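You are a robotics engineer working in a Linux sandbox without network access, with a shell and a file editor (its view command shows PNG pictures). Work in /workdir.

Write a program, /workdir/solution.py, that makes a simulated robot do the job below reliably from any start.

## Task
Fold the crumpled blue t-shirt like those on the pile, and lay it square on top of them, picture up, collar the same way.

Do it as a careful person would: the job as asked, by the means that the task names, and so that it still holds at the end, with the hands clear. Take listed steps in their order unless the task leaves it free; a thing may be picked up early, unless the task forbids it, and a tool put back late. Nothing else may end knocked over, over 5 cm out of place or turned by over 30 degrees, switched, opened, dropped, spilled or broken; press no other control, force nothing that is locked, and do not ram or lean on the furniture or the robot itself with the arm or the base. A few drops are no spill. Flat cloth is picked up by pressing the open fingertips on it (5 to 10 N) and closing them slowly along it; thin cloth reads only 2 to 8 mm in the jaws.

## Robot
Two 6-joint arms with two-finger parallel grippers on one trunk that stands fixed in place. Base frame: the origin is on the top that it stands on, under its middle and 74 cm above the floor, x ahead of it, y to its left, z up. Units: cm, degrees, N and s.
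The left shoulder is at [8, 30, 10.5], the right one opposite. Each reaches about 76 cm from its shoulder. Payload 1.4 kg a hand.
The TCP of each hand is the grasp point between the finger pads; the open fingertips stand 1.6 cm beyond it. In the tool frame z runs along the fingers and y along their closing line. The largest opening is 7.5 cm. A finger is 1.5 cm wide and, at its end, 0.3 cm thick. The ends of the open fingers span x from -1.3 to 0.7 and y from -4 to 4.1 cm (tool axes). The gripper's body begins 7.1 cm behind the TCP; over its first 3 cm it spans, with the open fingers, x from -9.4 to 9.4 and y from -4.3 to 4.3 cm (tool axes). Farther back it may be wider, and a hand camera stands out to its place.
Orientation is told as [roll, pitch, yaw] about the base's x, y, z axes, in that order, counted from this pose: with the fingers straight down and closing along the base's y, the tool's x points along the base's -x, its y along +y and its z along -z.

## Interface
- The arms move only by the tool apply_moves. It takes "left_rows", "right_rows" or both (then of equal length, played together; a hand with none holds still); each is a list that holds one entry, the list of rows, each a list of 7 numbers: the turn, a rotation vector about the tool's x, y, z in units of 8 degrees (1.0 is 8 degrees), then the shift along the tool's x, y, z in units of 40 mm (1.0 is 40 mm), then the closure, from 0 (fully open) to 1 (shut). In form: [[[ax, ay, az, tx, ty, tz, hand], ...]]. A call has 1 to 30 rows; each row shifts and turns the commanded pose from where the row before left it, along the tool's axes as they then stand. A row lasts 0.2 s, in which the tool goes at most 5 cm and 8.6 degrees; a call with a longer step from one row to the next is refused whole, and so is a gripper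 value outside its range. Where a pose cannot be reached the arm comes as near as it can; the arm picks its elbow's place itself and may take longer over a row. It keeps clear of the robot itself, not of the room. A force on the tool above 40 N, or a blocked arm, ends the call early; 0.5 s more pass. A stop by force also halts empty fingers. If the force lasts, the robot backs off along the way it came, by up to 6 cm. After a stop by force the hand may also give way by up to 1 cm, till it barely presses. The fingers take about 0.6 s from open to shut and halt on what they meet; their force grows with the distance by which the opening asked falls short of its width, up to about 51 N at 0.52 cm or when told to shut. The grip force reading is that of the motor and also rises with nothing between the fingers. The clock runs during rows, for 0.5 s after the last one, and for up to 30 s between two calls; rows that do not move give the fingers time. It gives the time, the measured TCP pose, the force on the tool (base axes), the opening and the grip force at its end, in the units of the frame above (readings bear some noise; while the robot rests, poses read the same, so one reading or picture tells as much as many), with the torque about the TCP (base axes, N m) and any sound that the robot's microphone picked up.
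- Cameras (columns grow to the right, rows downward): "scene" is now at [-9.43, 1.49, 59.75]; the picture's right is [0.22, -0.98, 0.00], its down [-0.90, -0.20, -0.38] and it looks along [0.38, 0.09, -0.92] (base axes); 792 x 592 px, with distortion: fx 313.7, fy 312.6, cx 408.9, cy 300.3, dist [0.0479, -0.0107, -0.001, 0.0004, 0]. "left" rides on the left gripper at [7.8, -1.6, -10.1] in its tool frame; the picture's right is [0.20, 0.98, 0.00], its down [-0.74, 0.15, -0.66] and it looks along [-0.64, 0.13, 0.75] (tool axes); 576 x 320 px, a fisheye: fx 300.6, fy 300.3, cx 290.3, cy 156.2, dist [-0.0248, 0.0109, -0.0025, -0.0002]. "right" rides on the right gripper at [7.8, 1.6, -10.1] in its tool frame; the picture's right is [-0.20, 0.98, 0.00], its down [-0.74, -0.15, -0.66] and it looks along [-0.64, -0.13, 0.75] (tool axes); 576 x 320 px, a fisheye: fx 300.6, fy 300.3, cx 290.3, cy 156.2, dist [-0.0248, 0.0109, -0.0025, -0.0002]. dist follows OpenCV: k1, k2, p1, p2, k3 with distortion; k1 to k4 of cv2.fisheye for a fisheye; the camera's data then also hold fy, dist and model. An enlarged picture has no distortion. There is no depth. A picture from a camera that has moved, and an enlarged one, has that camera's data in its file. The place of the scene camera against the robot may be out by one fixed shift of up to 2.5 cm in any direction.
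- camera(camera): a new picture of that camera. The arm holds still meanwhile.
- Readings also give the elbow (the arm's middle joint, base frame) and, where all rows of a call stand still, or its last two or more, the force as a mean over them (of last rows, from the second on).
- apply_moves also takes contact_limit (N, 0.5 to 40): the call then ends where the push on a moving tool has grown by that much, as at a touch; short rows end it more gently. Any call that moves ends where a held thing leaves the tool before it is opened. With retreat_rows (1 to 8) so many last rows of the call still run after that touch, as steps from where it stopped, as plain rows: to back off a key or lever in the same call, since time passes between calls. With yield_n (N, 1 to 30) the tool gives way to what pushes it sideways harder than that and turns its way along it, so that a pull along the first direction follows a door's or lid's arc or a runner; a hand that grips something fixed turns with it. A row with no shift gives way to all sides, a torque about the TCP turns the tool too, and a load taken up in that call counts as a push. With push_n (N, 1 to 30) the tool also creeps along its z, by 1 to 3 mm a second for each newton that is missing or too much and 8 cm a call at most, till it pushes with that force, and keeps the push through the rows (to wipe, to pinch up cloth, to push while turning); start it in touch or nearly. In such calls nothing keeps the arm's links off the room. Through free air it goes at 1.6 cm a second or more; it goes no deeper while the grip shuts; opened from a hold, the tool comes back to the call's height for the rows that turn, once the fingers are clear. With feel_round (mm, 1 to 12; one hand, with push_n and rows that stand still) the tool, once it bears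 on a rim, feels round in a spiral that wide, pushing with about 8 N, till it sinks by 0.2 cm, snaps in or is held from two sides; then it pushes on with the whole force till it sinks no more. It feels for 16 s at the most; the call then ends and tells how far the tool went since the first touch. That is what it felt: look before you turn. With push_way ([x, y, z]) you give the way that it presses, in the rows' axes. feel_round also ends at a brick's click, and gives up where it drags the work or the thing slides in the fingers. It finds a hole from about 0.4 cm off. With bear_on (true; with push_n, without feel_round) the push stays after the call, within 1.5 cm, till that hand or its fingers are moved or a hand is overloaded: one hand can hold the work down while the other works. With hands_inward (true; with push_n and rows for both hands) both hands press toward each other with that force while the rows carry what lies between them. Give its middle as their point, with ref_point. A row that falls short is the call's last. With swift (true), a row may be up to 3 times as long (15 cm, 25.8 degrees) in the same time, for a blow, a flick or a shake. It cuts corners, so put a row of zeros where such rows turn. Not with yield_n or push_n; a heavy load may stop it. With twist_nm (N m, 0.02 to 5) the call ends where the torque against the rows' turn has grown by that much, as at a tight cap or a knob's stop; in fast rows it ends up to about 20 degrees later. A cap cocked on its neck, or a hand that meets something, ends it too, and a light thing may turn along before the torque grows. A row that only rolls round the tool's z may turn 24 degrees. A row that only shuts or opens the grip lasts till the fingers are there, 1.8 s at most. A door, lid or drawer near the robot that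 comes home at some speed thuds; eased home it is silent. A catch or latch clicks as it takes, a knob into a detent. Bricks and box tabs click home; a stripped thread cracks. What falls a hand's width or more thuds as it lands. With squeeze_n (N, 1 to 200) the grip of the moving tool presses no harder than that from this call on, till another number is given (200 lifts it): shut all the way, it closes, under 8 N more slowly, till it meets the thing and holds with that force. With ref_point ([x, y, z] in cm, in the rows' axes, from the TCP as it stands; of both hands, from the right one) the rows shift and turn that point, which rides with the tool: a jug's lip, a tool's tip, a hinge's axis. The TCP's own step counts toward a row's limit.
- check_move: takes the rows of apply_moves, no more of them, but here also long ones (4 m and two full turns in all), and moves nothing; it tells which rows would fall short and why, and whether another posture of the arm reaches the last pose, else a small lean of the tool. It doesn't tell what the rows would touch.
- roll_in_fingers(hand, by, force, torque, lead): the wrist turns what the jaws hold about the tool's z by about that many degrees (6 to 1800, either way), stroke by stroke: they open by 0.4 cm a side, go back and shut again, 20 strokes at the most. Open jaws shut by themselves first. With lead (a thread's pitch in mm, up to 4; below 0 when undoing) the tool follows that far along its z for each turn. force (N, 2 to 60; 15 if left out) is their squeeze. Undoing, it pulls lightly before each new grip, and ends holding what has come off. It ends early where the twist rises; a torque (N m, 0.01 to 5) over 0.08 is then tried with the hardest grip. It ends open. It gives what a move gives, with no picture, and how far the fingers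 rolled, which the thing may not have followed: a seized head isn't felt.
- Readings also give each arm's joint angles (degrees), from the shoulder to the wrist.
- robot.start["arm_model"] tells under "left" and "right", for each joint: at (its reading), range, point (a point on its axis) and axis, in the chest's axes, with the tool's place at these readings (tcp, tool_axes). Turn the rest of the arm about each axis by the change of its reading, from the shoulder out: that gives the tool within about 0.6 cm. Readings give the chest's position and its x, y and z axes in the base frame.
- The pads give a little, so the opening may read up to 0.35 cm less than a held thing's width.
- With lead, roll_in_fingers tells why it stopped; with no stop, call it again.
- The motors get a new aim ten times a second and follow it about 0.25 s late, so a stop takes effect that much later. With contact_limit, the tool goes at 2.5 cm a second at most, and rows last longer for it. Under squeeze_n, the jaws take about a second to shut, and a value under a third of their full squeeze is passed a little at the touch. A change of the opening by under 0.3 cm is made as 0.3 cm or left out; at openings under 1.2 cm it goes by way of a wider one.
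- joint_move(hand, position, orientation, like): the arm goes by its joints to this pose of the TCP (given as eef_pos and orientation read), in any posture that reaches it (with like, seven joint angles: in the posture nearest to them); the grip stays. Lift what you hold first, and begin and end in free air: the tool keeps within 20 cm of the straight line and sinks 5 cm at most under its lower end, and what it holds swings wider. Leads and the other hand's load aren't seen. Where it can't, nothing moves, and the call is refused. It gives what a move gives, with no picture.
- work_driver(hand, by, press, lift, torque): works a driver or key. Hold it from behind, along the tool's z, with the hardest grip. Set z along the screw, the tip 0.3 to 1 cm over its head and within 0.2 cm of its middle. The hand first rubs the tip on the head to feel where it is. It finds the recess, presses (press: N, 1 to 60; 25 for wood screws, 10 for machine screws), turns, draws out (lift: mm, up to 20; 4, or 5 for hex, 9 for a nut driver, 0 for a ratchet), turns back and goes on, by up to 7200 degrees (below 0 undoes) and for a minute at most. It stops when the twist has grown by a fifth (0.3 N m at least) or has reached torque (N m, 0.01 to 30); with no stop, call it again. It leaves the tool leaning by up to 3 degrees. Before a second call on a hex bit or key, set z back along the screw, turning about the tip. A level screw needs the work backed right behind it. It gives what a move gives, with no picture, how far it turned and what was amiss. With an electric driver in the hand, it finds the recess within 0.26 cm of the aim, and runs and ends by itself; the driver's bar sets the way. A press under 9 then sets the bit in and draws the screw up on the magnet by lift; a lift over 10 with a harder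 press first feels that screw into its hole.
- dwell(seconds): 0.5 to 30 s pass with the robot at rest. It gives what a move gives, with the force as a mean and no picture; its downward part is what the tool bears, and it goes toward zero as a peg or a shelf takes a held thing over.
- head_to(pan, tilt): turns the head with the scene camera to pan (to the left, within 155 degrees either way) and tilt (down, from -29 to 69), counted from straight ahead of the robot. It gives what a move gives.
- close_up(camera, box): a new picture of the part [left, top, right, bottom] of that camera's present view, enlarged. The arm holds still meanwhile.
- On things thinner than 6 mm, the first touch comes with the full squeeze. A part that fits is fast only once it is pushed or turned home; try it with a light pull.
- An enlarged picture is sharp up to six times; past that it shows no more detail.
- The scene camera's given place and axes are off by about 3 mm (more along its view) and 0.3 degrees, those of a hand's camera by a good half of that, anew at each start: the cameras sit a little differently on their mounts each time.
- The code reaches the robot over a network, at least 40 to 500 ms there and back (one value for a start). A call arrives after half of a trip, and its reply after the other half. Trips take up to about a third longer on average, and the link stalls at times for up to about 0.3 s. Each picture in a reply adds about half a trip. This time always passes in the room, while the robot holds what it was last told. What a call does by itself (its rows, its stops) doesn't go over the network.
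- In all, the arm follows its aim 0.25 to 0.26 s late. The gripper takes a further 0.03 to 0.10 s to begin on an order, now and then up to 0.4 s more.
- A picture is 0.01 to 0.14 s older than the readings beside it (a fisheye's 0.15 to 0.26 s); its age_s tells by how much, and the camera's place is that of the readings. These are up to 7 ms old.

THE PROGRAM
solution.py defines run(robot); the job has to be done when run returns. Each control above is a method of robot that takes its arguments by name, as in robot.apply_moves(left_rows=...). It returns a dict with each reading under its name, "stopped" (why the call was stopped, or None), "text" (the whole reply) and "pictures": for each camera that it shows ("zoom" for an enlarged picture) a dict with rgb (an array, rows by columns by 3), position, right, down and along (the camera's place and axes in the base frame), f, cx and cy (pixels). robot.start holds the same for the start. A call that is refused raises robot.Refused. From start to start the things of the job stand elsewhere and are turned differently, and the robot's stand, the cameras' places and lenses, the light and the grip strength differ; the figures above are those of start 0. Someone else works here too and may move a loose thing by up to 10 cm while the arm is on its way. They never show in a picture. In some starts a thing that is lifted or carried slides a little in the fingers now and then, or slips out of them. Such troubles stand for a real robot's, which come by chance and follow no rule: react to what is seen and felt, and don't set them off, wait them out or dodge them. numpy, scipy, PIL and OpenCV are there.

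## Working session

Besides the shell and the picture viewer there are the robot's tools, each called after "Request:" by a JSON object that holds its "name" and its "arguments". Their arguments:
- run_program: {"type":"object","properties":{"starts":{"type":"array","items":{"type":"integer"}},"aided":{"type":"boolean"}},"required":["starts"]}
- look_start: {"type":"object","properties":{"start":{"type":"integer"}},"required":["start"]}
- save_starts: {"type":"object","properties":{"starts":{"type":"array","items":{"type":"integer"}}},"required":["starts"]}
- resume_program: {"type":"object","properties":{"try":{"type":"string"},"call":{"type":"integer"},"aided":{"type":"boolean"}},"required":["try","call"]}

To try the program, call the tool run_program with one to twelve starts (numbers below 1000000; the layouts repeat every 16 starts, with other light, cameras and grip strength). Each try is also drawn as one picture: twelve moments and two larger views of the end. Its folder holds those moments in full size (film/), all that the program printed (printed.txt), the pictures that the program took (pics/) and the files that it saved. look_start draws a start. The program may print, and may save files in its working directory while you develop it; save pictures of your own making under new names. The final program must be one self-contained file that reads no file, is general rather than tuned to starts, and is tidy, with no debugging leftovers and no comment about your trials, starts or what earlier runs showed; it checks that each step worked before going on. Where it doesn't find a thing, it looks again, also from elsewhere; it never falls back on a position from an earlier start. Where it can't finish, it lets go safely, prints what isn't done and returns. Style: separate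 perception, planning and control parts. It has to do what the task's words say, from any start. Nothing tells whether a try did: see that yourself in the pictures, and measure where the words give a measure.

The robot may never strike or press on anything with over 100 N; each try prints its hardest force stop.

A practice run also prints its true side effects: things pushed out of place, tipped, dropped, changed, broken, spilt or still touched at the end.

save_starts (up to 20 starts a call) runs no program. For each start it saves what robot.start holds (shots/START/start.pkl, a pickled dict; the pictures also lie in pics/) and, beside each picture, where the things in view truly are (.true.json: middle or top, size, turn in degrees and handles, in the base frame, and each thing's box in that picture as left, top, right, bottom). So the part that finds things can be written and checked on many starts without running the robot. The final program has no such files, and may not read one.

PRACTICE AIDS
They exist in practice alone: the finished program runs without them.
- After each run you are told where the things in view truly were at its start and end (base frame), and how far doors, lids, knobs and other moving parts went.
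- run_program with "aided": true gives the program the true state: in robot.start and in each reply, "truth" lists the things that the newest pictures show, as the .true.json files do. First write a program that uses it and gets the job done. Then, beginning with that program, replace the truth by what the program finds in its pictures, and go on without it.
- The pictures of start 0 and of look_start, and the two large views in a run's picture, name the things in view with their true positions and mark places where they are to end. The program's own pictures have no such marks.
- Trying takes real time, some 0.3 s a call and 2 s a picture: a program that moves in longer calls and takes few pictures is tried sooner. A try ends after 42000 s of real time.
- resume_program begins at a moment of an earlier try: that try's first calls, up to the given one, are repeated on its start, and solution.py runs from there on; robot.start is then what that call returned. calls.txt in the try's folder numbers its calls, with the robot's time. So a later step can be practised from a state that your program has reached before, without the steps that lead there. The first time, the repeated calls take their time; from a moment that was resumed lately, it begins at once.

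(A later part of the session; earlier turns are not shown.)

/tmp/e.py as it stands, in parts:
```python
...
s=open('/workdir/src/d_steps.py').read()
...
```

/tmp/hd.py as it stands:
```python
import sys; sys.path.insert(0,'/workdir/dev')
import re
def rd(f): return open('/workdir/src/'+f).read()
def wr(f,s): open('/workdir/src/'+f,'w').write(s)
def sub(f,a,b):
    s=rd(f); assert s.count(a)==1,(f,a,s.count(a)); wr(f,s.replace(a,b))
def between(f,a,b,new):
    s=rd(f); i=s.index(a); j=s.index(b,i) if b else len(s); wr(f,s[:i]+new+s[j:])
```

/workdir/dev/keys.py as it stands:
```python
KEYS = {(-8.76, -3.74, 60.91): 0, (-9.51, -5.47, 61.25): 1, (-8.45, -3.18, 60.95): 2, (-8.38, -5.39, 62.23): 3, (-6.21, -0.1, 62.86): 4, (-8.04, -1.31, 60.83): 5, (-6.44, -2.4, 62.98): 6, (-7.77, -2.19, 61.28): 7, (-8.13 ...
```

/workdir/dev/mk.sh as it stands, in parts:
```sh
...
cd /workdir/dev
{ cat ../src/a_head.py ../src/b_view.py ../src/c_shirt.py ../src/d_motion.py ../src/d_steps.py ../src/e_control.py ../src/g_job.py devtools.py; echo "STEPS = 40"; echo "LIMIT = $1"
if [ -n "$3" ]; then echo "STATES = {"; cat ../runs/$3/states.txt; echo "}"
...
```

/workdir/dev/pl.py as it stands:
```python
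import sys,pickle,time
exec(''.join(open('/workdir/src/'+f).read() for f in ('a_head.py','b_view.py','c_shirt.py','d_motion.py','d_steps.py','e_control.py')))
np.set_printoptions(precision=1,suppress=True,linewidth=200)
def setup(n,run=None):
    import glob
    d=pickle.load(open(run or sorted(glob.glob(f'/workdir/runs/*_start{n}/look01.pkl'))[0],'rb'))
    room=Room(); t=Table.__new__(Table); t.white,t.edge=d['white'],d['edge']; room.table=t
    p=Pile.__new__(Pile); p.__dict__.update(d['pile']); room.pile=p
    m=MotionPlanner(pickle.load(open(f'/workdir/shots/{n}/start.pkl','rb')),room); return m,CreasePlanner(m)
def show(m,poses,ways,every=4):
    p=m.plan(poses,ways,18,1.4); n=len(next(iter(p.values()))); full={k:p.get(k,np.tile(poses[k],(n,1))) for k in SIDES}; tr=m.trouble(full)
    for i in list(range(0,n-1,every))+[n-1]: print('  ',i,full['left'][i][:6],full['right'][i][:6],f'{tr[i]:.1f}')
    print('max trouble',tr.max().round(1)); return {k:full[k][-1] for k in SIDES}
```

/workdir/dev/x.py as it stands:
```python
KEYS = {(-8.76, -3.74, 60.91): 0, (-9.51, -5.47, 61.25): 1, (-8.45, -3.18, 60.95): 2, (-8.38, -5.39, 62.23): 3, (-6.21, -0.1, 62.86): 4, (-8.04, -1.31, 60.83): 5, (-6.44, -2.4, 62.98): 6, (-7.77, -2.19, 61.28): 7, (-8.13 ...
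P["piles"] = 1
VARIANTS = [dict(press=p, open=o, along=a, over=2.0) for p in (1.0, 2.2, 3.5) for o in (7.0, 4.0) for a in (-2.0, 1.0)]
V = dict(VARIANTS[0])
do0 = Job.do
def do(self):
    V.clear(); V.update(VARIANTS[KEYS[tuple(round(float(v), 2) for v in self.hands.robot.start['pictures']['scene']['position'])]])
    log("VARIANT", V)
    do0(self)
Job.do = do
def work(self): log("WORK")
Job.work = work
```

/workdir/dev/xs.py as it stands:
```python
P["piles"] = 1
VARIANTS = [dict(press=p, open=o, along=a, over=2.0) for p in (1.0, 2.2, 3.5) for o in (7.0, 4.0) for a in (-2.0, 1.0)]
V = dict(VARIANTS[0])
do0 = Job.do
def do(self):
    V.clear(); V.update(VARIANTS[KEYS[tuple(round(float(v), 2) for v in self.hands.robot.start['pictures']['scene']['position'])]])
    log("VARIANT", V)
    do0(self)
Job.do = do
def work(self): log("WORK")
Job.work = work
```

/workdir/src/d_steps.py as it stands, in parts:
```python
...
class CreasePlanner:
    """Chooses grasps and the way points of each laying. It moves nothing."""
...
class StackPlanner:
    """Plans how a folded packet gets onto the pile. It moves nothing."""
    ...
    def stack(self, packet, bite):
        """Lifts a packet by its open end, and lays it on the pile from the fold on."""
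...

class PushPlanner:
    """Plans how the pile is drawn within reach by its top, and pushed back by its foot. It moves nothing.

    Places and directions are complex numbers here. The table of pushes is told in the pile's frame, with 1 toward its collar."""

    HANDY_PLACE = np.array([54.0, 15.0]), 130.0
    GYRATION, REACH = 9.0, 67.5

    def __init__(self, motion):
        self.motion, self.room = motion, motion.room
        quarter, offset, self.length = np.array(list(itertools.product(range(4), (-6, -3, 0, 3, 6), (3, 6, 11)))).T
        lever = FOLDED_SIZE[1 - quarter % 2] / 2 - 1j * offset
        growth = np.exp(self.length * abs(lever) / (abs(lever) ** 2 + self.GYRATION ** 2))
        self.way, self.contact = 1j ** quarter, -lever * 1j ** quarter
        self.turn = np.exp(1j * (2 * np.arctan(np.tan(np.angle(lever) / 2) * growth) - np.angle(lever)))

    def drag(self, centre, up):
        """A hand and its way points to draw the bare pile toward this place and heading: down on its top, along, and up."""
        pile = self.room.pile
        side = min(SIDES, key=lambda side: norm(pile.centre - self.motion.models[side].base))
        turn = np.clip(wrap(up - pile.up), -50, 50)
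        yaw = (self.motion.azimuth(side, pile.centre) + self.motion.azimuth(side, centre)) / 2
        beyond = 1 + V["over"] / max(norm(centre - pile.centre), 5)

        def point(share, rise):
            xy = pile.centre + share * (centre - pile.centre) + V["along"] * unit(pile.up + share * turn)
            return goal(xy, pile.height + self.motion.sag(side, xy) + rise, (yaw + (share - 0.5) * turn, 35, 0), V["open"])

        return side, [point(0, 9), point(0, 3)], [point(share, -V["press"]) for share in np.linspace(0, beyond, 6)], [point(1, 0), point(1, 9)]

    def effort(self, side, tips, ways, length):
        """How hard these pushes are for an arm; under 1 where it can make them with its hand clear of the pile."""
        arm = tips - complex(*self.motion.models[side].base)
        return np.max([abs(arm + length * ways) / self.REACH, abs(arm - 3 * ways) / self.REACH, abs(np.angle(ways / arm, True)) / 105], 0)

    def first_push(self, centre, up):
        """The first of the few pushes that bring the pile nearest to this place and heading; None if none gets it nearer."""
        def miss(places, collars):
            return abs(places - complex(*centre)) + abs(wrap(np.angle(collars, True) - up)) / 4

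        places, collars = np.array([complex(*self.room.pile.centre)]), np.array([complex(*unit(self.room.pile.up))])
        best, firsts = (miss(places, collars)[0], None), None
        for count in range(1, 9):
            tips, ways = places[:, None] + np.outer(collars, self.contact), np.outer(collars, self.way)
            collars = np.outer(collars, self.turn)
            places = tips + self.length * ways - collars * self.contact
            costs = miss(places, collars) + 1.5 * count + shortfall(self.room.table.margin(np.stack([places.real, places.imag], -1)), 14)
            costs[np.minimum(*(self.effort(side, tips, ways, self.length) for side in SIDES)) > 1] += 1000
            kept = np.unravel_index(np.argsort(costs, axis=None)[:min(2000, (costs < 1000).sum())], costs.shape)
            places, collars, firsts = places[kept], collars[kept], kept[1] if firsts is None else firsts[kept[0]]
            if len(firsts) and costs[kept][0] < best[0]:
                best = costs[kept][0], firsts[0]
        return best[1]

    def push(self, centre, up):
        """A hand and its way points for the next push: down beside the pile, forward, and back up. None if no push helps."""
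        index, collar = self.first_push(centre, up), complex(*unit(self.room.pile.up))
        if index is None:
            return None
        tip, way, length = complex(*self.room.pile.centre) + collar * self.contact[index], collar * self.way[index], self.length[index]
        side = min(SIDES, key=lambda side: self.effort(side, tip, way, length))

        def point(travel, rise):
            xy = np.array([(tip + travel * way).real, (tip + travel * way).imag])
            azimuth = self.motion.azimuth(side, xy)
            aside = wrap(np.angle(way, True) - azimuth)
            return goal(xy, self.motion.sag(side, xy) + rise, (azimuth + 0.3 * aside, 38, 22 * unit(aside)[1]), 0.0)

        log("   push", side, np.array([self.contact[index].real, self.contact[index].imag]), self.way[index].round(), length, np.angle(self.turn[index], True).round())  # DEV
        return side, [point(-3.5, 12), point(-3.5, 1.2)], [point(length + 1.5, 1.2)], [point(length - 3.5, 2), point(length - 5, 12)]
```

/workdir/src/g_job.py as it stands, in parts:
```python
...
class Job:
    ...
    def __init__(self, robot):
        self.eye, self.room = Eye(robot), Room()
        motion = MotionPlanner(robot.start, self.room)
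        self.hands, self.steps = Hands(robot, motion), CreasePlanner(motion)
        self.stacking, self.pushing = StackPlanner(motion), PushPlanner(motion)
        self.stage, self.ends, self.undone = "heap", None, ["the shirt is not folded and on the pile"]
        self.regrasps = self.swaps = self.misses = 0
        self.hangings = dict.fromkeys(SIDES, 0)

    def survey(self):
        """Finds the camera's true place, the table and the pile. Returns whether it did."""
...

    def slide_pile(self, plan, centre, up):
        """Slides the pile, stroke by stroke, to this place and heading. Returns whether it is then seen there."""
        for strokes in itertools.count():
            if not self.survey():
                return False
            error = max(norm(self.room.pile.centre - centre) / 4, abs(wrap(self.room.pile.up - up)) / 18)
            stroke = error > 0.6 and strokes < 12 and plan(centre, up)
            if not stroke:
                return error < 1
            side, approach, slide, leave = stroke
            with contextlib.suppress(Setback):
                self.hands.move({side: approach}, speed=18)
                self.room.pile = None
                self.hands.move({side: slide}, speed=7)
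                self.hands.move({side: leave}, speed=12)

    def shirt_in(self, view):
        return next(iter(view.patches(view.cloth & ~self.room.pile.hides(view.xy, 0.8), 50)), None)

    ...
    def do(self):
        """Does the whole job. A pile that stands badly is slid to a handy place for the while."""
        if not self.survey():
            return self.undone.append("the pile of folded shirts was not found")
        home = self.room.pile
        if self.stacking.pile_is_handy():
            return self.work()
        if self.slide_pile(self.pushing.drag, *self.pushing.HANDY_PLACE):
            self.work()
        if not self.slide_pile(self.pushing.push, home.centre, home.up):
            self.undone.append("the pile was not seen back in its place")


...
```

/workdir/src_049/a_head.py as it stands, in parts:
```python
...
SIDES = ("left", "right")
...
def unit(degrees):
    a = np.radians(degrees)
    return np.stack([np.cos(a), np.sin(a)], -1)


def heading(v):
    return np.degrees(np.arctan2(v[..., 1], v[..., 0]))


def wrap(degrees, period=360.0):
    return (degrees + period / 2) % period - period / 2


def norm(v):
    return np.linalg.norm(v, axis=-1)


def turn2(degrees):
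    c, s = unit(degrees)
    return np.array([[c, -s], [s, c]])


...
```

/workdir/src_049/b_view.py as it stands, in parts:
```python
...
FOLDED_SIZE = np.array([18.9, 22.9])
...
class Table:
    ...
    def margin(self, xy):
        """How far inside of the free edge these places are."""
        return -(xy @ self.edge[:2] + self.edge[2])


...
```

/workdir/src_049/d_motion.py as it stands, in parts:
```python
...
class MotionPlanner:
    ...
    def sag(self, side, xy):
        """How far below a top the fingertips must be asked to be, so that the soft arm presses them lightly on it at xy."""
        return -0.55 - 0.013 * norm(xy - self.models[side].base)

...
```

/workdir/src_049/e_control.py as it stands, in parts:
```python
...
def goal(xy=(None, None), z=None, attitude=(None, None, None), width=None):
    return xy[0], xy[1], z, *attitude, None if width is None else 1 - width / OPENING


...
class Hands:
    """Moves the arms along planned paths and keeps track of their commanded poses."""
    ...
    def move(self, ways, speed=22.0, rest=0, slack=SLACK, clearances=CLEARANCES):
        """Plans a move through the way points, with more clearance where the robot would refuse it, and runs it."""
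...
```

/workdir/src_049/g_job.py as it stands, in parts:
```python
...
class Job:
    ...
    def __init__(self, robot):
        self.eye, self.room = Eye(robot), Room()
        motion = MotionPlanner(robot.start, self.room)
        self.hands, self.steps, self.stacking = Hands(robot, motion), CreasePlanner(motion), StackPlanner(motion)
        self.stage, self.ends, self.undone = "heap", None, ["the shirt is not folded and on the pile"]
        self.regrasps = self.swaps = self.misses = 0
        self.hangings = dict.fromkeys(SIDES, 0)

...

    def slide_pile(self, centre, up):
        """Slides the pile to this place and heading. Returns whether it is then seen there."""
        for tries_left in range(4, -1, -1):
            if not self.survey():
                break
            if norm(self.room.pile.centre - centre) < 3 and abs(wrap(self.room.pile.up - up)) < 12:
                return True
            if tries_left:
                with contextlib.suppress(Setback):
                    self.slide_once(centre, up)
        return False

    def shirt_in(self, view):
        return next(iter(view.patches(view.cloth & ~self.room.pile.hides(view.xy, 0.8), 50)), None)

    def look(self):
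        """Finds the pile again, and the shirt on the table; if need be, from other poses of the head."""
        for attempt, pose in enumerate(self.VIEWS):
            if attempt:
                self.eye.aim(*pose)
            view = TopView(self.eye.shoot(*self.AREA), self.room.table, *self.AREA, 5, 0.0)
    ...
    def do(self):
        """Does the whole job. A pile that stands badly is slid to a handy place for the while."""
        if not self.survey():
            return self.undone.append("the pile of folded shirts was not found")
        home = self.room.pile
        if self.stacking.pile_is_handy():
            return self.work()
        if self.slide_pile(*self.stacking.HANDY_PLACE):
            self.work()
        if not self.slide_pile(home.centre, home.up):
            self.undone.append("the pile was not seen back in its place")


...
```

```bash
cd /workdir; python3 - <<'E'
exec(open('/tmp/hd.py').read())
between('d_steps.py','class PushPlanner',None,'''class PushPlanner:
    """Plans the pushes with a fingertip on its foot that slide the pile to a goal. It moves nothing.

    Places and directions are complex numbers here. The pushes are told in the pile's frame, with 1 toward its collar."""

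    HANDY_PLACE = np.array([54.0, 15.0]), 130.0
    GYRATION, REACH, LOST = 6.5, 69.0, 30.0
    CELL = np.array([2.0, 2.0, 6.0])

    def __init__(self, motion, centre, up):
        self.motion, self.room = motion, motion.room
        quarter, offset, self.length = np.array(list(itertools.product(range(4), (-6, -3, 0, 3, 6), (3, 6, 11)))).T
        lever = FOLDED_SIZE[1 - quarter % 2] / 2 - 1j * offset
        growth = np.exp(self.length * abs(lever) / (abs(lever) ** 2 + self.GYRATION ** 2))
        self.way, self.contact = 1j ** quarter, -lever * 1j ** quarter
        self.turn = 2 * np.arctan(np.tan(np.angle(lever) / 2) * growth) - np.angle(lever)
        self.goal = np.r_[centre, self.room.pile.up + wrap(up - self.room.pile.up)]
        self.low = np.minimum(self.goal, self.state()) - 6 * self.CELL
        states = self.low + self.CELL * np.moveaxis(np.indices(((np.abs(self.goal - self.state()) / self.CELL) + 13).astype(int)), 0, -1)
        self.costs, outcomes = self.stopping(states), self.outcomes(states)
        for _ in range(10):
            self.costs = ndimage.gaussian_filter(np.minimum(self.stopping(states), self.expected(*outcomes).min(-1)), 0.6)

    def state(self):
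        return np.r_[self.room.pile.centre, self.goal[2] + wrap(self.room.pile.up - self.goal[2])]

    def error(self, states):
        """Under 1 where the pile is near enough to its goal."""
        return np.maximum(norm(states[..., :2] - self.goal[:2]) / 4, np.abs(states[..., 2] - self.goal[2]) / 18)

    def stopping(self, states):
        return np.clip(12 * (self.error(states) - 0.45), 0, self.LOST)

    def pushes(self, states):
        """Where each push begins, its direction, and how hard it is for each arm: under 1 if it can be made."""
        collars = np.exp(1j * np.radians(states[..., 2:]))
        tips, ways = states[..., :1] + 1j * states[..., 1:2] + collars * self.contact, collars * self.way
        arms = np.array([tips - complex(*model.base) for model in self.motion.models.values()])
        farthest = np.maximum(abs(arms + self.length * ways), abs(arms - 3 * ways))
        return tips, ways, np.maximum(farthest / self.REACH, abs(np.angle(ways / arms, True)) / 105)

    def outcomes(self, states):
        """The state after each push, and whether it is possible and leaves the pile on the table."""
        tips, ways, efforts = self.pushes(states)
        ups = np.radians(states[..., 2:]) + self.turn
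        places = tips + self.length * ways - np.exp(1j * ups) * self.contact
        after = np.stack([places.real, places.imag, np.degrees(ups)], -1)
        return after, (efforts.min(0) < 1) & (self.room.table.margin(after[..., :2]) > 13)

    def expected(self, after, possible):
        """The cost of each push and of those that are likely to follow."""
        cells = np.moveaxis((after - self.low) / self.CELL, -1, 0)
        return np.where(possible, 1 + ndimage.map_coordinates(self.costs, cells, order=1, cval=self.LOST), self.LOST)

    def push(self):
        """A hand and its way points for the next push: down beside the pile, forward, and back up. None if no push helps."""
        costs = self.expected(*self.outcomes(self.state()))
        if costs.min() >= self.stopping(self.state()):
            return None
        tip, way, efforts = (values[..., costs.argmin()] for values in self.pushes(self.state()))
        side, length = SIDES[efforts.argmin()], self.length[costs.argmin()]

        def point(travel, rise):
            xy = np.array([(tip + travel * way).real, (tip + travel * way).imag])
            azimuth = self.motion.azimuth(side, xy)
            aside = wrap(np.angle(way, True) - azimuth)
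            return goal(xy, self.motion.sag(side, xy) + rise, (azimuth + V["yaw"] * aside, V["lean"], V["tilt"] * unit(aside)[1]), 0.0)

        log("   push", side, np.array([self.contact[costs.argmin()].real, self.contact[costs.argmin()].imag]), self.way[costs.argmin()].round(), length, np.degrees(self.turn[costs.argmin()]).round(), costs.min().round(1))  # DEV
        return side, [point(-3.5, 12), point(-3.5, V["z"])], [point(length + 0.5, V["z"])], [point(length - 4, 1), point(length - 5, 12)]
''')
sub('d_steps.py','''        self.goal = np.r_[centre, self.room.pile.up + wrap(up - self.room.pile.up)]
''','''        self.goal = np.r_[centre, up]
''')
between('g_job.py','    def slide_pile','    def shirt_in','''    def slide_pile(self, centre, up):
        """Slides the pile, push by push, to this place and heading. Returns whether it is then seen there."""
        if not self.survey():
            return False
        planner = PushPlanner(self.hands.planner, centre, up)
        for _ in range(12):
            push = planner.push()
            if push is None:
                break
            side, approach, forward, leave = push
            with contextlib.suppress(Setback):
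                self.hands.move({side: approach}, speed=18)
                self.room.pile = None
                self.hands.move({side: forward}, speed=7)
                self.hands.move({side: leave}, speed=12)
            if not self.survey():
                return False
        return planner.error(planner.state()) < 1

''')
sub('g_job.py','self.slide_pile(self.pushing.drag, *self.pushing.HANDY_PLACE)','self.slide_pile(*PushPlanner.HANDY_PLACE)')
sub('g_job.py','self.slide_pile(self.pushing.push, home.centre','self.slide_pile(home.centre')
sub('g_job.py','''        self.hands, self.steps = Hands(robot, motion), CreasePlanner(motion)
        self.stacking, self.pushing = StackPlanner(motion), PushPlanner(motion)
''','''        self.hands, self.steps, self.stacking = Hands(robot, motion), CreasePlanner(motion), StackPlanner(motion)
''')
E
cat > /tmp/p2.py <<'E'
def log(*a): print(*a,end='')
exec(open('/workdir/dev/pl.py').read())
V=dict(yaw=0.3,lean=38,tilt=22,z=0.3)
def place(m,c,up):
    p=m.room.pile; p.centre=np.array(c,float); p.up=up; p.axes=turn2(up-90); p.height=4.2
m,_=setup(13,'/workdir/runs/041_start61/look01.pkl')
def parked(m): return {s:np.r_[m.models[s].base+19.5*unit(a),20.5,a,20,0,0.5] for s,a in (('left',0),('right',0))}
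for seed in map(int,sys.argv[1].split(',')):
  rng=np.random.default_rng(seed)
  place(m,(70.5,-14.9),91)
  for c2,up2 in (PushPlanner.HANDY_PLACE,((70.5,-14.9),91)):
    t=time.time(); S=PushPlanner(m,c2,up2); print('dt',time.time()-t)
    for k in range(13):
        p=m.room.pile; print(k,p.centre,round(p.up),round(S.error(S.state()),2),end=' ')
        r=S.push(); print()
        if r is None: break
        side,*parts=r
        if len(sys.argv)>2:
            poses=parked(m)
            for j,w in enumerate(parts):
                m.room.pile=p if j==0 else None
                poses=show(m,poses,{side:w},50)
            m.room.pile=p
        a,ok=S.outcomes(S.state()); i=S.expected(a,ok).argmin(); s=a[i]+rng.normal(size=3)*[0.8,0.8,1+0.5*S.length[i]]
        place(m,s[:2],s[2])
E
python3 /tmp/p2.py 0,1,2,3
```

```text
dt 0.5212552547454834
0 [ 70.5 -14.9] 91 8.54    push right [-11.4  -3. ] (1+0j) 6 7.0 11.3
1 [69.2 -9.5] 100 7.2    push right [-11.4  -0. ] (1+0j) 11 0.0 9.6
2 [67.3  0.9] 103 4.83    push right [-11.4  -0. ] (1+0j) 11 0.0 7.4
3 [65.9 12.4] 98 3.04    push left [11.4 -6. ] (-1+0j) 11 -24.0 6.4
4 [61.8  3.8] 74 3.4    push left [11.4  6. ] (-1+0j) 11 24.0 5.1
5 [61.9 -4.7] 90 5.31    push right [-11.4  -3. ] (1+0j) 11 15.0 4.1
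6 [58.4  4.7] 103 2.81    push right [-11.4  -3. ] (1+0j) 11 15.0 3.0
7 [53.8 14.5] 117 0.72    push right [-11.4  -3. ] (1+0j) 3 3.0 2.9
8 [53.1 16.2] 121 0.5 
dt 0.4401559829711914
0 [53.1 16.2] 121 8.91    push left [11.4 -3. ] (-1+0j) 11 -15.0 6.0
1 [56.4  6.3] 101 6.37    push left [11.4  0. ] (-1+0j) 11 0.0 4.9
2 [57.9 -4.8] 103 4.04    push left [11.4 -3. ] (-1+0j) 11 -15.0 3.9
3 [ 56.5 -15.2] 87 3.5    push right [0.  9.4] (-0-1j) 11 0.0 3.0
4 [ 67.9 -15.6] 89 0.67    push right [-3.   9.4] (-0-1j) 3 4.0 2.0
5 [ 70.2 -15.1] 95 0.24 
dt 0.43788599967956543
0 [ 70.5 -14.9] 91 8.54    push right [-11.4  -3. ] (1+0j) 6 7.0 11.3
1 [69.3 -8.7] 99 7.06    push right [-11.4  -0. ] (1+0j) 11 0.0 10.5
2 [66.5  2.9] 102 4.36    push left [11.4 -3. ] (-1+0j) 11 -15.0 6.5
3 [65.4 -6.9] 90 6.17    push right [-11.4  -6. ] (1+0j) 6 12.0 5.1
4 [63.5 -2.3] 103 4.93    push right [-11.4  -3. ] (1+0j) 11 15.0 3.7
5 [57.9  6.5] 115 2.33    push right [-11.4  -3. ] (1+0j) 11 15.0 2.6
6 [51.6 14.3] 128 0.62    push left [0.  9.4] (-0-1j) 3 0.0 2.1
7 [53.4 15.9] 128 0.28 
dt 0.42829108238220215
0 [53.4 15.9] 128 8.82    push left [11.4 -3. ] (-1+0j) 11 -15.0 6.0
1 [57.   7.4] 120 6.53    push left [11.4 -3. ] (-1+0j) 11 -15.0 5.1
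2 [57.2 -4. ] 104 4.29    push left [11.4  0. ] (-1+0j) 11 0.0 3.9
3 [ 59.5 -14.5] 105 2.74    push right [3.  9.4] (-0-1j) 11 -20.0 2.1
4 [ 71.1 -15.8] 83 0.43 
dt 0.4173569679260254
0 [ 70.5 -14.9] 91 8.54    push right [-11.4  -3. ] (1+0j) 6 7.0 11.3
1 [69.2 -9.8] 96 7.27    push right [-11.4  -3. ] (1+0j) 6 7.0 7.9
2 [65.3 -3. ] 108 5.31    push right [-11.4  -3. ] (1+0j) 11 15.0 3.8
3 [59.4  6.2] 124 2.58    push right [-11.4  -0. ] (1+0j) 11 0.0 2.1
4 [52.7 16.1] 122 0.43 
dt 0.4057621955871582
0 [52.7 16.1] 122 8.92    push left [11.4 -3. ] (-1+0j) 11 -15.0 5.9
1 [55.4  5.6] 110 6.37    push left [11.4  0. ] (-1+0j) 11 0.0 4.8
2 [59.1 -4.3] 106 3.89    push left [11.4  0. ] (-1+0j) 11 0.0 3.7
3 [ 62.3 -15.5] 112 2.05    push right [6.  9.4] (-0-1j) 6 -15.0 3.2
4 [ 67.2 -15.7] 99 0.86    push right [3.  9.4] (-0-1j) 3 -4.0 2.4
5 [ 69.2 -15.3] 100 0.51 
dt 0.415816068649292
0 [ 70.5 -14.9] 91 8.54    push right [-11.4  -3. ] (1+0j) 6 7.0 11.3
1 [ 70.7 -11.4] 100 7.81    push right [-11.4  -0. ] (1+0j) 11 0.0 14.0
2 [68.4 -0.9] 98 5.37    push right [-11.4  -0. ] (1+0j) 11 0.0 8.8
3 [65.2  9.8] 93 3.1    push left [11.4 -3. ] (-1+0j) 11 -15.0 6.3
4 [65.5 -0. ] 75 4.73    push left [11.4  0. ] (-1+0j) 11 0.0 6.0
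5 [ 62.5 -11.2] 69 6.88    push right [-11.4  -6. ] (1+0j) 11 24.0 5.0
6 [61.1 -2.3] 91 4.66    push right [-11.4  -6. ] (1+0j) 11 24.0 3.9
7 [57.6  5. ] 115 2.64    push right [-11.4  -3. ] (1+0j) 11 15.0 2.9
8 [52.  13.2] 127 0.68    push left [-3.   9.4] (-0-1j) 3 4.0 1.8
9 [53.7 15.8] 136 0.32 
dt 0.4616103172302246
0 [53.7 15.8] 136 8.75    push left [11.4 -3. ] (-1+0j) 11 -15.0 6.1
1 [58.6  6.7] 128 6.17    push left [11.4 -3. ] (-1+0j) 11 -15.0 5.1
2 [61.6 -3.1] 118 3.7    push right [11.4 -3. ] (-1+0j) 11 -15.0 3.9
3 [ 64.3 -13. ] 108 1.62    push right [6.  9.4] (-0-1j) 6 -15.0 2.7
4 [ 66.7 -12.9] 90 1.07    push right [3.  9.4] (-0-1j) 3 -4.0 2.6
5 [ 68.1 -13.4] 87 0.7    push left [11.4  6. ] (-1+0j) 3 5.0 2.5
6 [ 68.7 -16.7] 93 0.64    push right [-11.4   6. ] (1+0j) 3 -5.0 2.2
7 [ 69.6 -13.1] 89 0.5 
```

```bash
cd /workdir; sed -i 's/GYRATION, REACH, LOST = 6.5, 69.0, 30.0/GYRATION, REACH, LOST = 6.5, 71.0, 30.0/' src/d_steps.py; python3 /tmp/p2.py 0,1,2,3 | cut -c1-100;  python3 /tmp/p2.py 0 v | grep -v "^   0" | cut -c1-120 | head -40
```

```text
dt 0.45925426483154297
0 [ 70.5 -14.9] 91 8.54    push right [-11.4  -3. ] (1+0j) 11 15.0 5.8
1 [67.6 -5.2] 110 6.09    push right [-11.4  -3. ] (1+0j) 11 15.0 4.9
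2 [61.7  2.7] 127 3.63    push left [11.4 -6. ] (-1+0j) 6 -12.0 4.8
3 [63.7 -1.5] 113 4.79    push right [-11.4  -0. ] (1+0j) 11 0.0 3.7
4 [58.5  8.1] 113 2.05    push right [-11.4  -3. ] (1+0j) 11 15.0 2.3
5 [50.2 15.9] 120 0.99    push left [11.4  6. ] (-1+0j) 6 12.0 2.1
6 [53.7 12.6] 130 0.6 
dt 0.40012431144714355
0 [53.7 12.6] 130 8.05    push left [11.4  0. ] (-1+0j) 11 0.0 5.8
1 [61.1  5. ] 129 5.5    push left [11.4 -3. ] (-1+0j) 11 -15.0 4.7
2 [66.3 -5. ] 117 2.7    push right [11.4 -3. ] (-1+0j) 11 -15.0 3.5
3 [ 68.9 -15. ] 97 0.41 
dt 0.41382527351379395
0 [ 70.5 -14.9] 91 8.54    push right [-11.4  -3. ] (1+0j) 11 15.0 5.8
1 [67.8 -4.4] 108 5.96    push right [-11.4  -3. ] (1+0j) 11 15.0 4.5
2 [61.   4.8] 126 3.1    push right [-11.4  -0. ] (1+0j) 11 0.0 2.2
3 [54.2 14.2] 128 0.21 
dt 0.4012329578399658
0 [54.2 14.2] 128 8.34    push left [11.4 -3. ] (-1+0j) 11 -15.0 5.8
1 [58.3  4.7] 117 5.78    push left [11.4  0. ] (-1+0j) 11 0.0 4.7
2 [62.6 -5.2] 114 3.12    push right [11.4 -3. ] (-1+0j) 11 -15.0 3.6
3 [ 64.5 -15.4] 97 1.51    push right [0.  9.4] (-0-1j) 6 0.0 2.2
4 [ 69.8 -14.8] 97 0.33 
dt 0.45678257942199707
0 [ 70.5 -14.9] 91 8.54    push right [-11.4  -3. ] (1+0j) 11 15.0 5.8
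1 [67.7 -5.5] 103 6.16    push right [-11.4  -3. ] (1+0j) 11 15.0 4.5
2 [60.7  4.9] 125 3.04    push right [-11.4  -0. ] (1+0j) 11 0.0 2.1
3 [54.1 14.5] 127 0.16 
dt 0.40544700622558594
0 [54.1 14.5] 127 8.41    push left [11.4 -3. ] (-1+0j) 11 -15.0 5.8
1 [57.4  5.7] 110 6.11    push left [11.4  0. ] (-1+0j) 11 0.0 4.8
2 [60.9 -5.3] 113 3.4    push left [11.4 -3. ] (-1+0j) 11 -15.0 4.0
3 [ 62.1 -15. ] 95 2.09    push right [0.  9.4] (-0-1j) 6 0.0 3.0
4 [ 68.2 -15.2] 98 0.57 
dt 0.4067854881286621
0 [ 70.5 -14.9] 91 8.54    push right [-11.4  -3. ] (1+0j) 11 15.0 5.8
1 [69.1 -7.1] 109 6.71    push right [-11.4  -0. ] (1+0j) 11 0.0 5.9
2 [65.2  2.9] 107 4.12    push right [-11.4  -3. ] (1+0j) 11 15.0 4.1
3 [58.  11.3] 116 1.35    push right [-11.4  -3. ] (1+0j) 6 7.0 2.3
4 [57.  15.9] 122 0.77    push left [11.4 -3. ] (-1+0j) 11 -15.0 3.6
5 [59.5  5.5] 100 2.75    push right [-11.4  -6. ] (1+0j) 11 24.0 2.6
6 [53.8 12.6] 123 0.61 
dt 0.3617982864379883
0 [53.8 12.6] 123 8.04    push left [11.4  0. ] (-1+0j) 11 0.0 5.8
1 [60.5  3.2] 123 5.16    push left [11.4 -3. ] (-1+0j) 11 -15.0 4.7
2 [64.7 -6.2] 105 2.61    push left [11.4 -3. ] (-1+0j) 11 -15.0 3.6
3 [ 64.3 -16. ] 103 1.57    push right [3.  9.4] (-0-1j) 6 -9.0 2.3
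4 [ 69.7 -16.5] 98 0.44 
dt 0.40423583984375
0 [ 70.5 -14.9] 91 8.54    push right [-11.4  -3. ] (1+0j) 11 15.0 5.8
   19 [25.5 30.  20.5  0.  20.   0. ] [ 73.8 -29.8  -1.1   1.3  46.8  22. ] 0.1
max trouble 0.1
   6 [25.5 30.  20.5  0.  20.   0. ] [ 73.5 -14.8  -1.1   2.8  46.8  22.6] 0.1
max trouble 0.1
   7 [25.5 30.  20.5  0.  20.   0. ] [ 73.6 -20.3  10.6  22.9  60.2  18.8] 0.0
max trouble 0.0
1 [67.6 -5.2] 110 6.09    push right [-11.4  -3. ] (1+0j) 11 15.0 4.9
   22 [25.5 30.  20.5  0.  20.   0. ] [ 75.5 -18.2  -1.2  -1.6  49.7  23.4] 0.9
max trouble 0.9
   6 [25.5 30.  20.5  0.  20.   0. ] [70.4 -4.1 -1.2 10.8 47.  23. ] 0.1
max trouble 0.5
   7 [25.5 30.  20.5  0.  20.   0. ] [72.3 -9.3 10.5 34.  63.5 16.8] 0.0
max trouble 0.0
2 [61.7  2.7] 127 3.63    push left [11.4 -6. ] (-1+0j) 6 -12.0 4.8
   15 [ 57.4  18.2  -0.9 -24.9  38.  -14.1] [ 25.5 -30.   20.5   0.   20.    0. ] 0.0
max trouble 0.0
   4 [ 63.5  10.2  -1.  -29.2  38.  -12.3] [ 25.5 -30.   20.5   0.   20.    0. ] 0.0
max trouble 0.0
   6 [ 60.1  14.6  10.7 -27.   38.  -13.2] [ 25.5 -30.   20.5   0.   20.    0. ] 0.0
max trouble 0.0
3 [63.7 -1.5] 113 4.79    push right [-11.4  -0. ] (1+0j) 11 0.0 3.7
   18 [25.5 30.  20.5  0.  20.   0. ] [ 69.5 -15.3  -1.1  27.2  46.5  21.4] 0.0
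max trouble 0.0
   6 [25.5 30.  20.5  0.  20.   0. ] [63.7 -1.5 -1.1 43.4 46.2 21.6] 0.0
max trouble 0.0
   6 [25.5 30.  20.5  0.  20.   0. ] [65.8 -6.6 10.6 39.1 52.8 18. ] 0.0
max trouble 0.0
4 [58.5  8.1] 113 2.05    push right [-11.4  -3. ] (1+0j) 11 15.0 2.3
   19 [25.5 30.  20.5  0.  20.   0. ] [67.1 -4.5 -1.1 32.4 46.8 22.2] 0.0
max trouble 0.0
   6 [25.5 30.  20.5  0.  20.   0. ] [61.2  9.3 -1.1 36.4 46.8 21.8] 0.1
max trouble 0.1
   6 [25.5 30.  20.5  0.  20.   0. ] [63.4  4.3 10.6 44.8 56.5 18.3] 0.0
max trouble 0.0
5 [50.2 15.9] 120 0.99    push left [11.4  6. ] (-1+0j) 6 12.0 2.1
   9 [ 37.5  25.9  -0.7 -19.6  27.7 -16.8] [ 25.5 -30.   20.5   0.   20.    0. ] 0.0
max trouble 0.0
   4 [ 42.5  17.2  -0.8 -31.6  38.  -14.4] [ 25.5 -30.   20.5   0.   20.    0. ] 0.0
```

```bash
cd /workdir; sed -i 's/np.clip(12 \* (self.error(states) - 0.45), 0, self.LOST)/np.clip(11 * (self.error(states) - 0.52), 0, self.LOST)/' src/d_steps.py
python3 - <<'E'
s=open('/workdir/dev/xs.py').read()
import re
s=re.sub(r'VARIANTS = .*','VARIANTS = [dict(z=z, yaw=y, lean=l, tilt=t) for z in (0.6, -0.2, -1.0) for y, l, t in ((0.3, 38, 22), (0.6, 38, 15), (0.7, 47, 10), (0.3, 38, 36))]',s)
open('/workdir/dev/xs.py','w').write(s)
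E
cat dev/keys.py dev/xs.py > dev/x.py; bash dev/mk.sh 275 x.py
```

```text
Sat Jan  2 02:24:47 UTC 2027
```

Request:
{"name": "run_program", "arguments": {"starts": [109,125,141,157,173,189,205,221,237,253,269,285], "aided": true}}

```text
start 109: the program ran to its end; ended at 183 s after 140 calls; force stops 0; side effects: none; picture: runs/051_start109/film.png
truly, at the start (base frame, cm): blue t-shirt middle [30.7, -16.6, 2.4], its own corners (two of the hem, then the upper outer ends) [[27.7, -16.1, 0.1], [29.3, -18.1, 0.1], [36.2, -16.4, 0.1], [26.1, -23.4, 0.7]], the middle of its top edge [33.1, -11.0, 1.0], 23% lying open; folded blue t-shirt middle [70.5, -14.9, 3.1], turned 1.0 degrees; folded blue t-shirt middle [71.3, -15.0, 1.0], turned -1.0 degrees
truly, at the end (base frame, cm): blue t-shirt middle [30.7, -16.6, 2.3], its own corners (two of the hem, then the upper outer ends) [[27.7, -16.1, 0.1], [29.3, -18.1, 0.1], [36.2, -16.4, 0.1], [26.1, -23.4, 0.7]], the middle of its top edge [33.1, -11.0, 1.0], 23% lying open
Not done: the shirt is not folded and on the pile.

start 125: the program ran to its end; ended at 308 s after 224 calls; force stops 0; side effects: none; picture: runs/051_start125/film.png
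truly, at the start (base frame, cm): blue t-shirt middle [30.7, -16.6, 2.4], its own corners (two of the hem, then the upper outer ends) [[27.7, -16.1, 0.1], [29.3, -18.1, 0.1], [36.2, -16.4, 0.1], [26.1, -23.4, 0.7]], the middle of its top edge [33.1, -11.0, 1.0], 23% lying open; folded blue t-shirt middle [70.5, -14.9, 3.1], turned 1.0 degrees; folded blue t-shirt middle [71.3, -15.0, 1.0], turned -1.0 degrees
truly, at the end (base frame, cm): blue t-shirt middle [30.7, -16.6, 2.4], its own corners (two of the hem, then the upper outer ends) [[27.7, -16.1, 0.1], [29.3, -18.1, 0.1], [36.2, -16.4, 0.1], [26.1, -23.4, 0.7]], the middle of its top edge [33.1, -11.0, 1.0], 23% lying open
Not done: the shirt is not folded and on the pile.

start 141: the program ran to its end; ended at 283 s after 218 calls; force stops 0; side effects: none; picture: runs/051_start141/film.png
truly, at the start (base frame, cm): blue t-shirt middle [30.7, -16.6, 2.4], its own corners (two of the hem, then the upper outer ends) [[27.7, -16.1, 0.1], [29.3, -18.1, 0.1], [36.2, -16.4, 0.1], [26.1, -23.4, 0.7]], the middle of its top edge [33.1, -11.0, 1.0], 23% lying open; folded blue t-shirt middle [70.5, -14.9, 3.1], turned 1.0 degrees; folded blue t-shirt middle [71.3, -15.0, 1.0], turned -1.0 degrees
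truly, at the end (base frame, cm): blue t-shirt middle [30.8, -16.6, 2.3], its own corners (two of the hem, then the upper outer ends) [[27.7, -16.1, 0.1], [29.3, -18.1, 0.1], [36.2, -16.4, 0.1], [26.1, -23.4, 0.7]], the middle of its top edge [33.1, -11.0, 1.0], 23% lying open
Not done: the shirt is not folded and on the pile.

start 157: the program ran to its end; ended at 150 s after 116 calls; force stops 0; side effects: none; picture: runs/051_start157/film.png
truly, at the start (base frame, cm): blue t-shirt middle [30.7, -16.6, 2.4], its own corners (two of the hem, then the upper outer ends) [[27.7, -16.1, 0.1], [29.3, -18.1, 0.1], [36.2, -16.4, 0.1], [26.1, -23.4, 0.7]], the middle of its top edge [33.1, -11.0, 1.0], 23% lying open; folded blue t-shirt middle [70.5, -14.9, 3.1], turned 1.0 degrees; folded blue t-shirt middle [71.3, -15.0, 1.0], turned -1.0 degrees
truly, at the end (base frame, cm): blue t-shirt middle [30.8, -16.6, 2.2], its own corners (two of the hem, then the upper outer ends) [[27.7, -16.1, 0.1], [29.3, -18.1, 0.1], [36.2, -16.4, 0.1], [26.1, -23.4, 0.7]], the middle of its top edge [32.9, -10.6, 0.9], 24% lying open
Not done: the shirt is not folded and on the pile.

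start 173: the program ran to its end; ended at 310 s after 224 calls; force stops 1, the hardest at 40 N; side effects: none; picture: runs/051_start173/film.png
truly, at the start (base frame, cm): blue t-shirt middle [30.7, -16.6, 2.4], its own corners (two of the hem, then the upper outer ends) [[27.7, -16.1, 0.1], [29.3, -18.1, 0.1], [36.2, -16.4, 0.1], [26.1, -23.4, 0.7]], the middle of its top edge [33.1, -11.0, 1.0], 23% lying open; folded blue t-shirt middle [70.5, -14.9, 3.1], turned 1.0 degrees; folded blue t-shirt middle [71.3, -15.0, 1.0], turned -1.0 degrees
truly, at the end (base frame, cm): blue t-shirt middle [30.7, -16.6, 2.4], its own corners (two of the hem, then the upper outer ends) [[27.7, -16.1, 0.1], [29.3, -18.1, 0.1], [36.2, -16.4, 0.1], [26.1, -23.4, 0.7]], the middle of its top edge [33.1, -11.0, 1.0], 23% lying open
Not done: the shirt is not folded and on the pile.

start 189: the program ran to its end; ended at 333 s after 219 calls; force stops 0; side effects: none; picture: runs/051_start189/film.png
truly, at the start (base frame, cm): blue t-shirt middle [30.7, -16.6, 2.4], its own corners (two of the hem, then the upper outer ends) [[27.7, -16.1, 0.1], [29.3, -18.1, 0.1], [36.2, -16.4, 0.1], [26.1, -23.4, 0.7]], the middle of its top edge [33.1, -11.0, 1.0], 23% lying open; folded blue t-shirt middle [70.5, -14.9, 3.1], turned 1.0 degrees; folded blue t-shirt middle [71.3, -15.0, 1.0], turned -1.0 degrees
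truly, at the end (base frame, cm): blue t-shirt middle [30.7, -16.6, 2.4], its own corners (two of the hem, then the upper outer ends) [[27.7, -16.1, 0.1], [29.3, -18.1, 0.1], [36.2, -16.4, 0.1], [26.1, -23.4, 0.7]], the middle of its top edge [33.1, -11.0, 1.0], 23% lying open
Not done: the shirt is not folded and on the pile; the pile was not seen back in its place.

start 205: the program ran to its end; ended at 297 s after 212 calls; force stops 0; side effects: none; picture: runs/051_start205/film.png
truly, at the start (base frame, cm): blue t-shirt middle [30.7, -16.6, 2.4], its own corners (two of the hem, then the upper outer ends) [[27.7, -16.1, 0.1], [29.3, -18.1, 0.1], [36.2, -16.4, 0.1], [26.1, -23.4, 0.7]], the middle of its top edge [33.1, -11.0, 1.0], 23% lying open; folded blue t-shirt middle [70.5, -14.9, 3.1], turned 1.0 degrees; folded blue t-shirt middle [71.3, -15.0, 1.0], turned -1.0 degrees
truly, at the end (base frame, cm): blue t-shirt middle [30.7, -16.6, 2.4], its own corners (two of the hem, then the upper outer ends) [[27.7, -16.1, 0.1], [29.3, -18.1, 0.1], [36.2, -16.4, 0.1], [26.1, -23.4, 0.7]], the middle of its top edge [33.1, -11.0, 1.0], 23% lying open
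Not done: the shirt is not folded and on the pile.

start 221: the program ran to its end; ended at 324 s after 224 calls; force stops 1, the hardest at 40 N; side effects: none; picture: runs/051_start221/film.png
truly, at the start (base frame, cm): blue t-shirt middle [30.7, -16.6, 2.4], its own corners (two of the hem, then the upper outer ends) [[27.7, -16.1, 0.1], [29.3, -18.1, 0.1], [36.2, -16.4, 0.1], [26.1, -23.4, 0.7]], the middle of its top edge [33.1, -11.0, 1.0], 23% lying open; folded blue t-shirt middle [70.5, -14.9, 3.1], turned 1.0 degrees; folded blue t-shirt middle [71.3, -15.0, 1.0], turned -1.0 degrees
truly, at the end (base frame, cm): blue t-shirt middle [30.7, -16.6, 2.4], its own corners (two of the hem, then the upper outer ends) [[27.7, -16.1, 0.1], [29.3, -18.1, 0.1], [36.2, -16.4, 0.1], [26.1, -23.4, 0.7]], the middle of its top edge [33.1, -11.0, 1.0], 23% lying open
Not done: the shirt is not folded and on the pile.

start 237: the program ran to its end; ended at 387 s after 308 calls; force stops 14, the hardest at 40 N; side effects: shirt pile was pushed out of place; picture: runs/051_start237/film.png
truly, at the start (base frame, cm): blue t-shirt middle [30.7, -16.6, 2.4], its own corners (two of the hem, then the upper outer ends) [[27.7, -16.1, 0.1], [29.3, -18.1, 0.1], [36.2, -16.4, 0.1], [26.1, -23.4, 0.7]], the middle of its top edge [33.1, -11.0, 1.0], 23% lying open; folded blue t-shirt middle [70.5, -14.9, 3.1], turned 1.0 degrees; folded blue t-shirt middle [71.3, -15.0, 1.0], turned -1.0 degrees
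truly, at the end (base frame, cm): blue t-shirt middle [30.8, -16.5, 2.3], its own corners (two of the hem, then the upper outer ends) [[27.7, -16.1, 0.1], [29.3, -18.1, 0.1], [36.2, -16.4, 0.1], [26.1, -23.4, 0.7]], the middle of its top edge [32.9, -10.8, 0.9], 23% lying open
Not done: the shirt is not folded and on the pile; the pile was not seen back in its place.

start 253: the program ran to its end; ended at 355 s after 259 calls; force stops 2, the hardest at 40 N; side effects: shirt pile was pushed out of place; picture: runs/051_start253/film.png
truly, at the start (base frame, cm): blue t-shirt middle [30.7, -16.6, 2.4], its own corners (two of the hem, then the upper outer ends) [[27.7, -16.1, 0.1], [29.3, -18.1, 0.1], [36.2, -16.4, 0.1], [26.1, -23.4, 0.7]], the middle of its top edge [33.1, -11.0, 1.0], 23% lying open; folded blue t-shirt middle [70.5, -14.9, 3.1], turned 1.0 degrees; folded blue t-shirt middle [71.3, -15.0, 1.0], turned -1.0 degrees
truly, at the end (base frame, cm): blue t-shirt middle [30.7, -16.6, 2.4], its own corners (two of the hem, then the upper outer ends) [[27.7, -16.1, 0.1], [29.3, -18.1, 0.1], [36.2, -16.4, 0.1], [26.1, -23.4, 0.7]], the middle of its top edge [33.1, -11.0, 1.0], 23% lying open
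Not done: the shirt is not folded and on the pile.

start 269: the program ran to its end; ended at 375 s after 335 calls; force stops 14, the hardest at 40 N; side effects: shirt pile was pushed out of place; picture: runs/051_start269/film.png
truly, at the start (base frame, cm): blue t-shirt middle [30.7, -16.6, 2.4], its own corners (two of the hem, then the upper outer ends) [[27.7, -16.1, 0.1], [29.3, -18.1, 0.1], [36.2, -16.4, 0.1], [26.1, -23.4, 0.7]], the middle of its top edge [33.1, -11.0, 1.0], 23% lying open; folded blue t-shirt middle [70.5, -14.9, 3.1], turned 1.0 degrees; folded blue t-shirt middle [71.3, -15.0, 1.0], turned -1.0 degrees
truly, at the end (base frame, cm): blue t-shirt middle [30.7, -16.6, 2.4], its own corners (two of the hem, then the upper outer ends) [[27.7, -16.1, 0.1], [29.3, -18.1, 0.1], [36.2, -16.4, 0.1], [26.1, -23.4, 0.7]], the middle of its top edge [33.1, -11.0, 1.0], 23% lying open; folded blue t-shirt middle [56.4, 8.5, 3.1], turned 38.0 degrees; folded blue t-shirt middle [55.3, 6.2, 1.0], turned 50.0 degrees
Not done: the shirt is not folded and on the pile; the pile was not seen back in its place.

start 285: the program ran to its end; ended at 389 s after 296 calls; force stops 13, the hardest at 40 N; side effects: shirt pile was pushed out of place; picture: runs/051_start285/film.png
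truly, at the start (base frame, cm): blue t-shirt middle [30.7, -16.6, 2.4], its own corners (two of the hem, then the upper outer ends) [[27.7, -16.1, 0.1], [29.3, -18.1, 0.1], [36.2, -16.4, 0.1], [26.1, -23.4, 0.7]], the middle of its top edge [33.1, -11.0, 1.0], 23% lying open; folded blue t-shirt middle [70.5, -14.9, 3.1], turned 1.0 degrees; folded blue t-shirt middle [71.3, -15.0, 1.0], turned -1.0 degrees
truly, at the end (base frame, cm): blue t-shirt middle [30.8, -16.6, 2.1], its own corners (two of the hem, then the upper outer ends) [[27.7, -16.1, 0.1], [29.3, -18.1, 0.1], [36.2, -16.4, 0.1], [26.1, -23.4, 0.7]], the middle of its top edge [32.9, -10.7, 0.9], 24% lying open
Not done: the shirt is not folded and on the pile; the pile was not seen back in its place.
```

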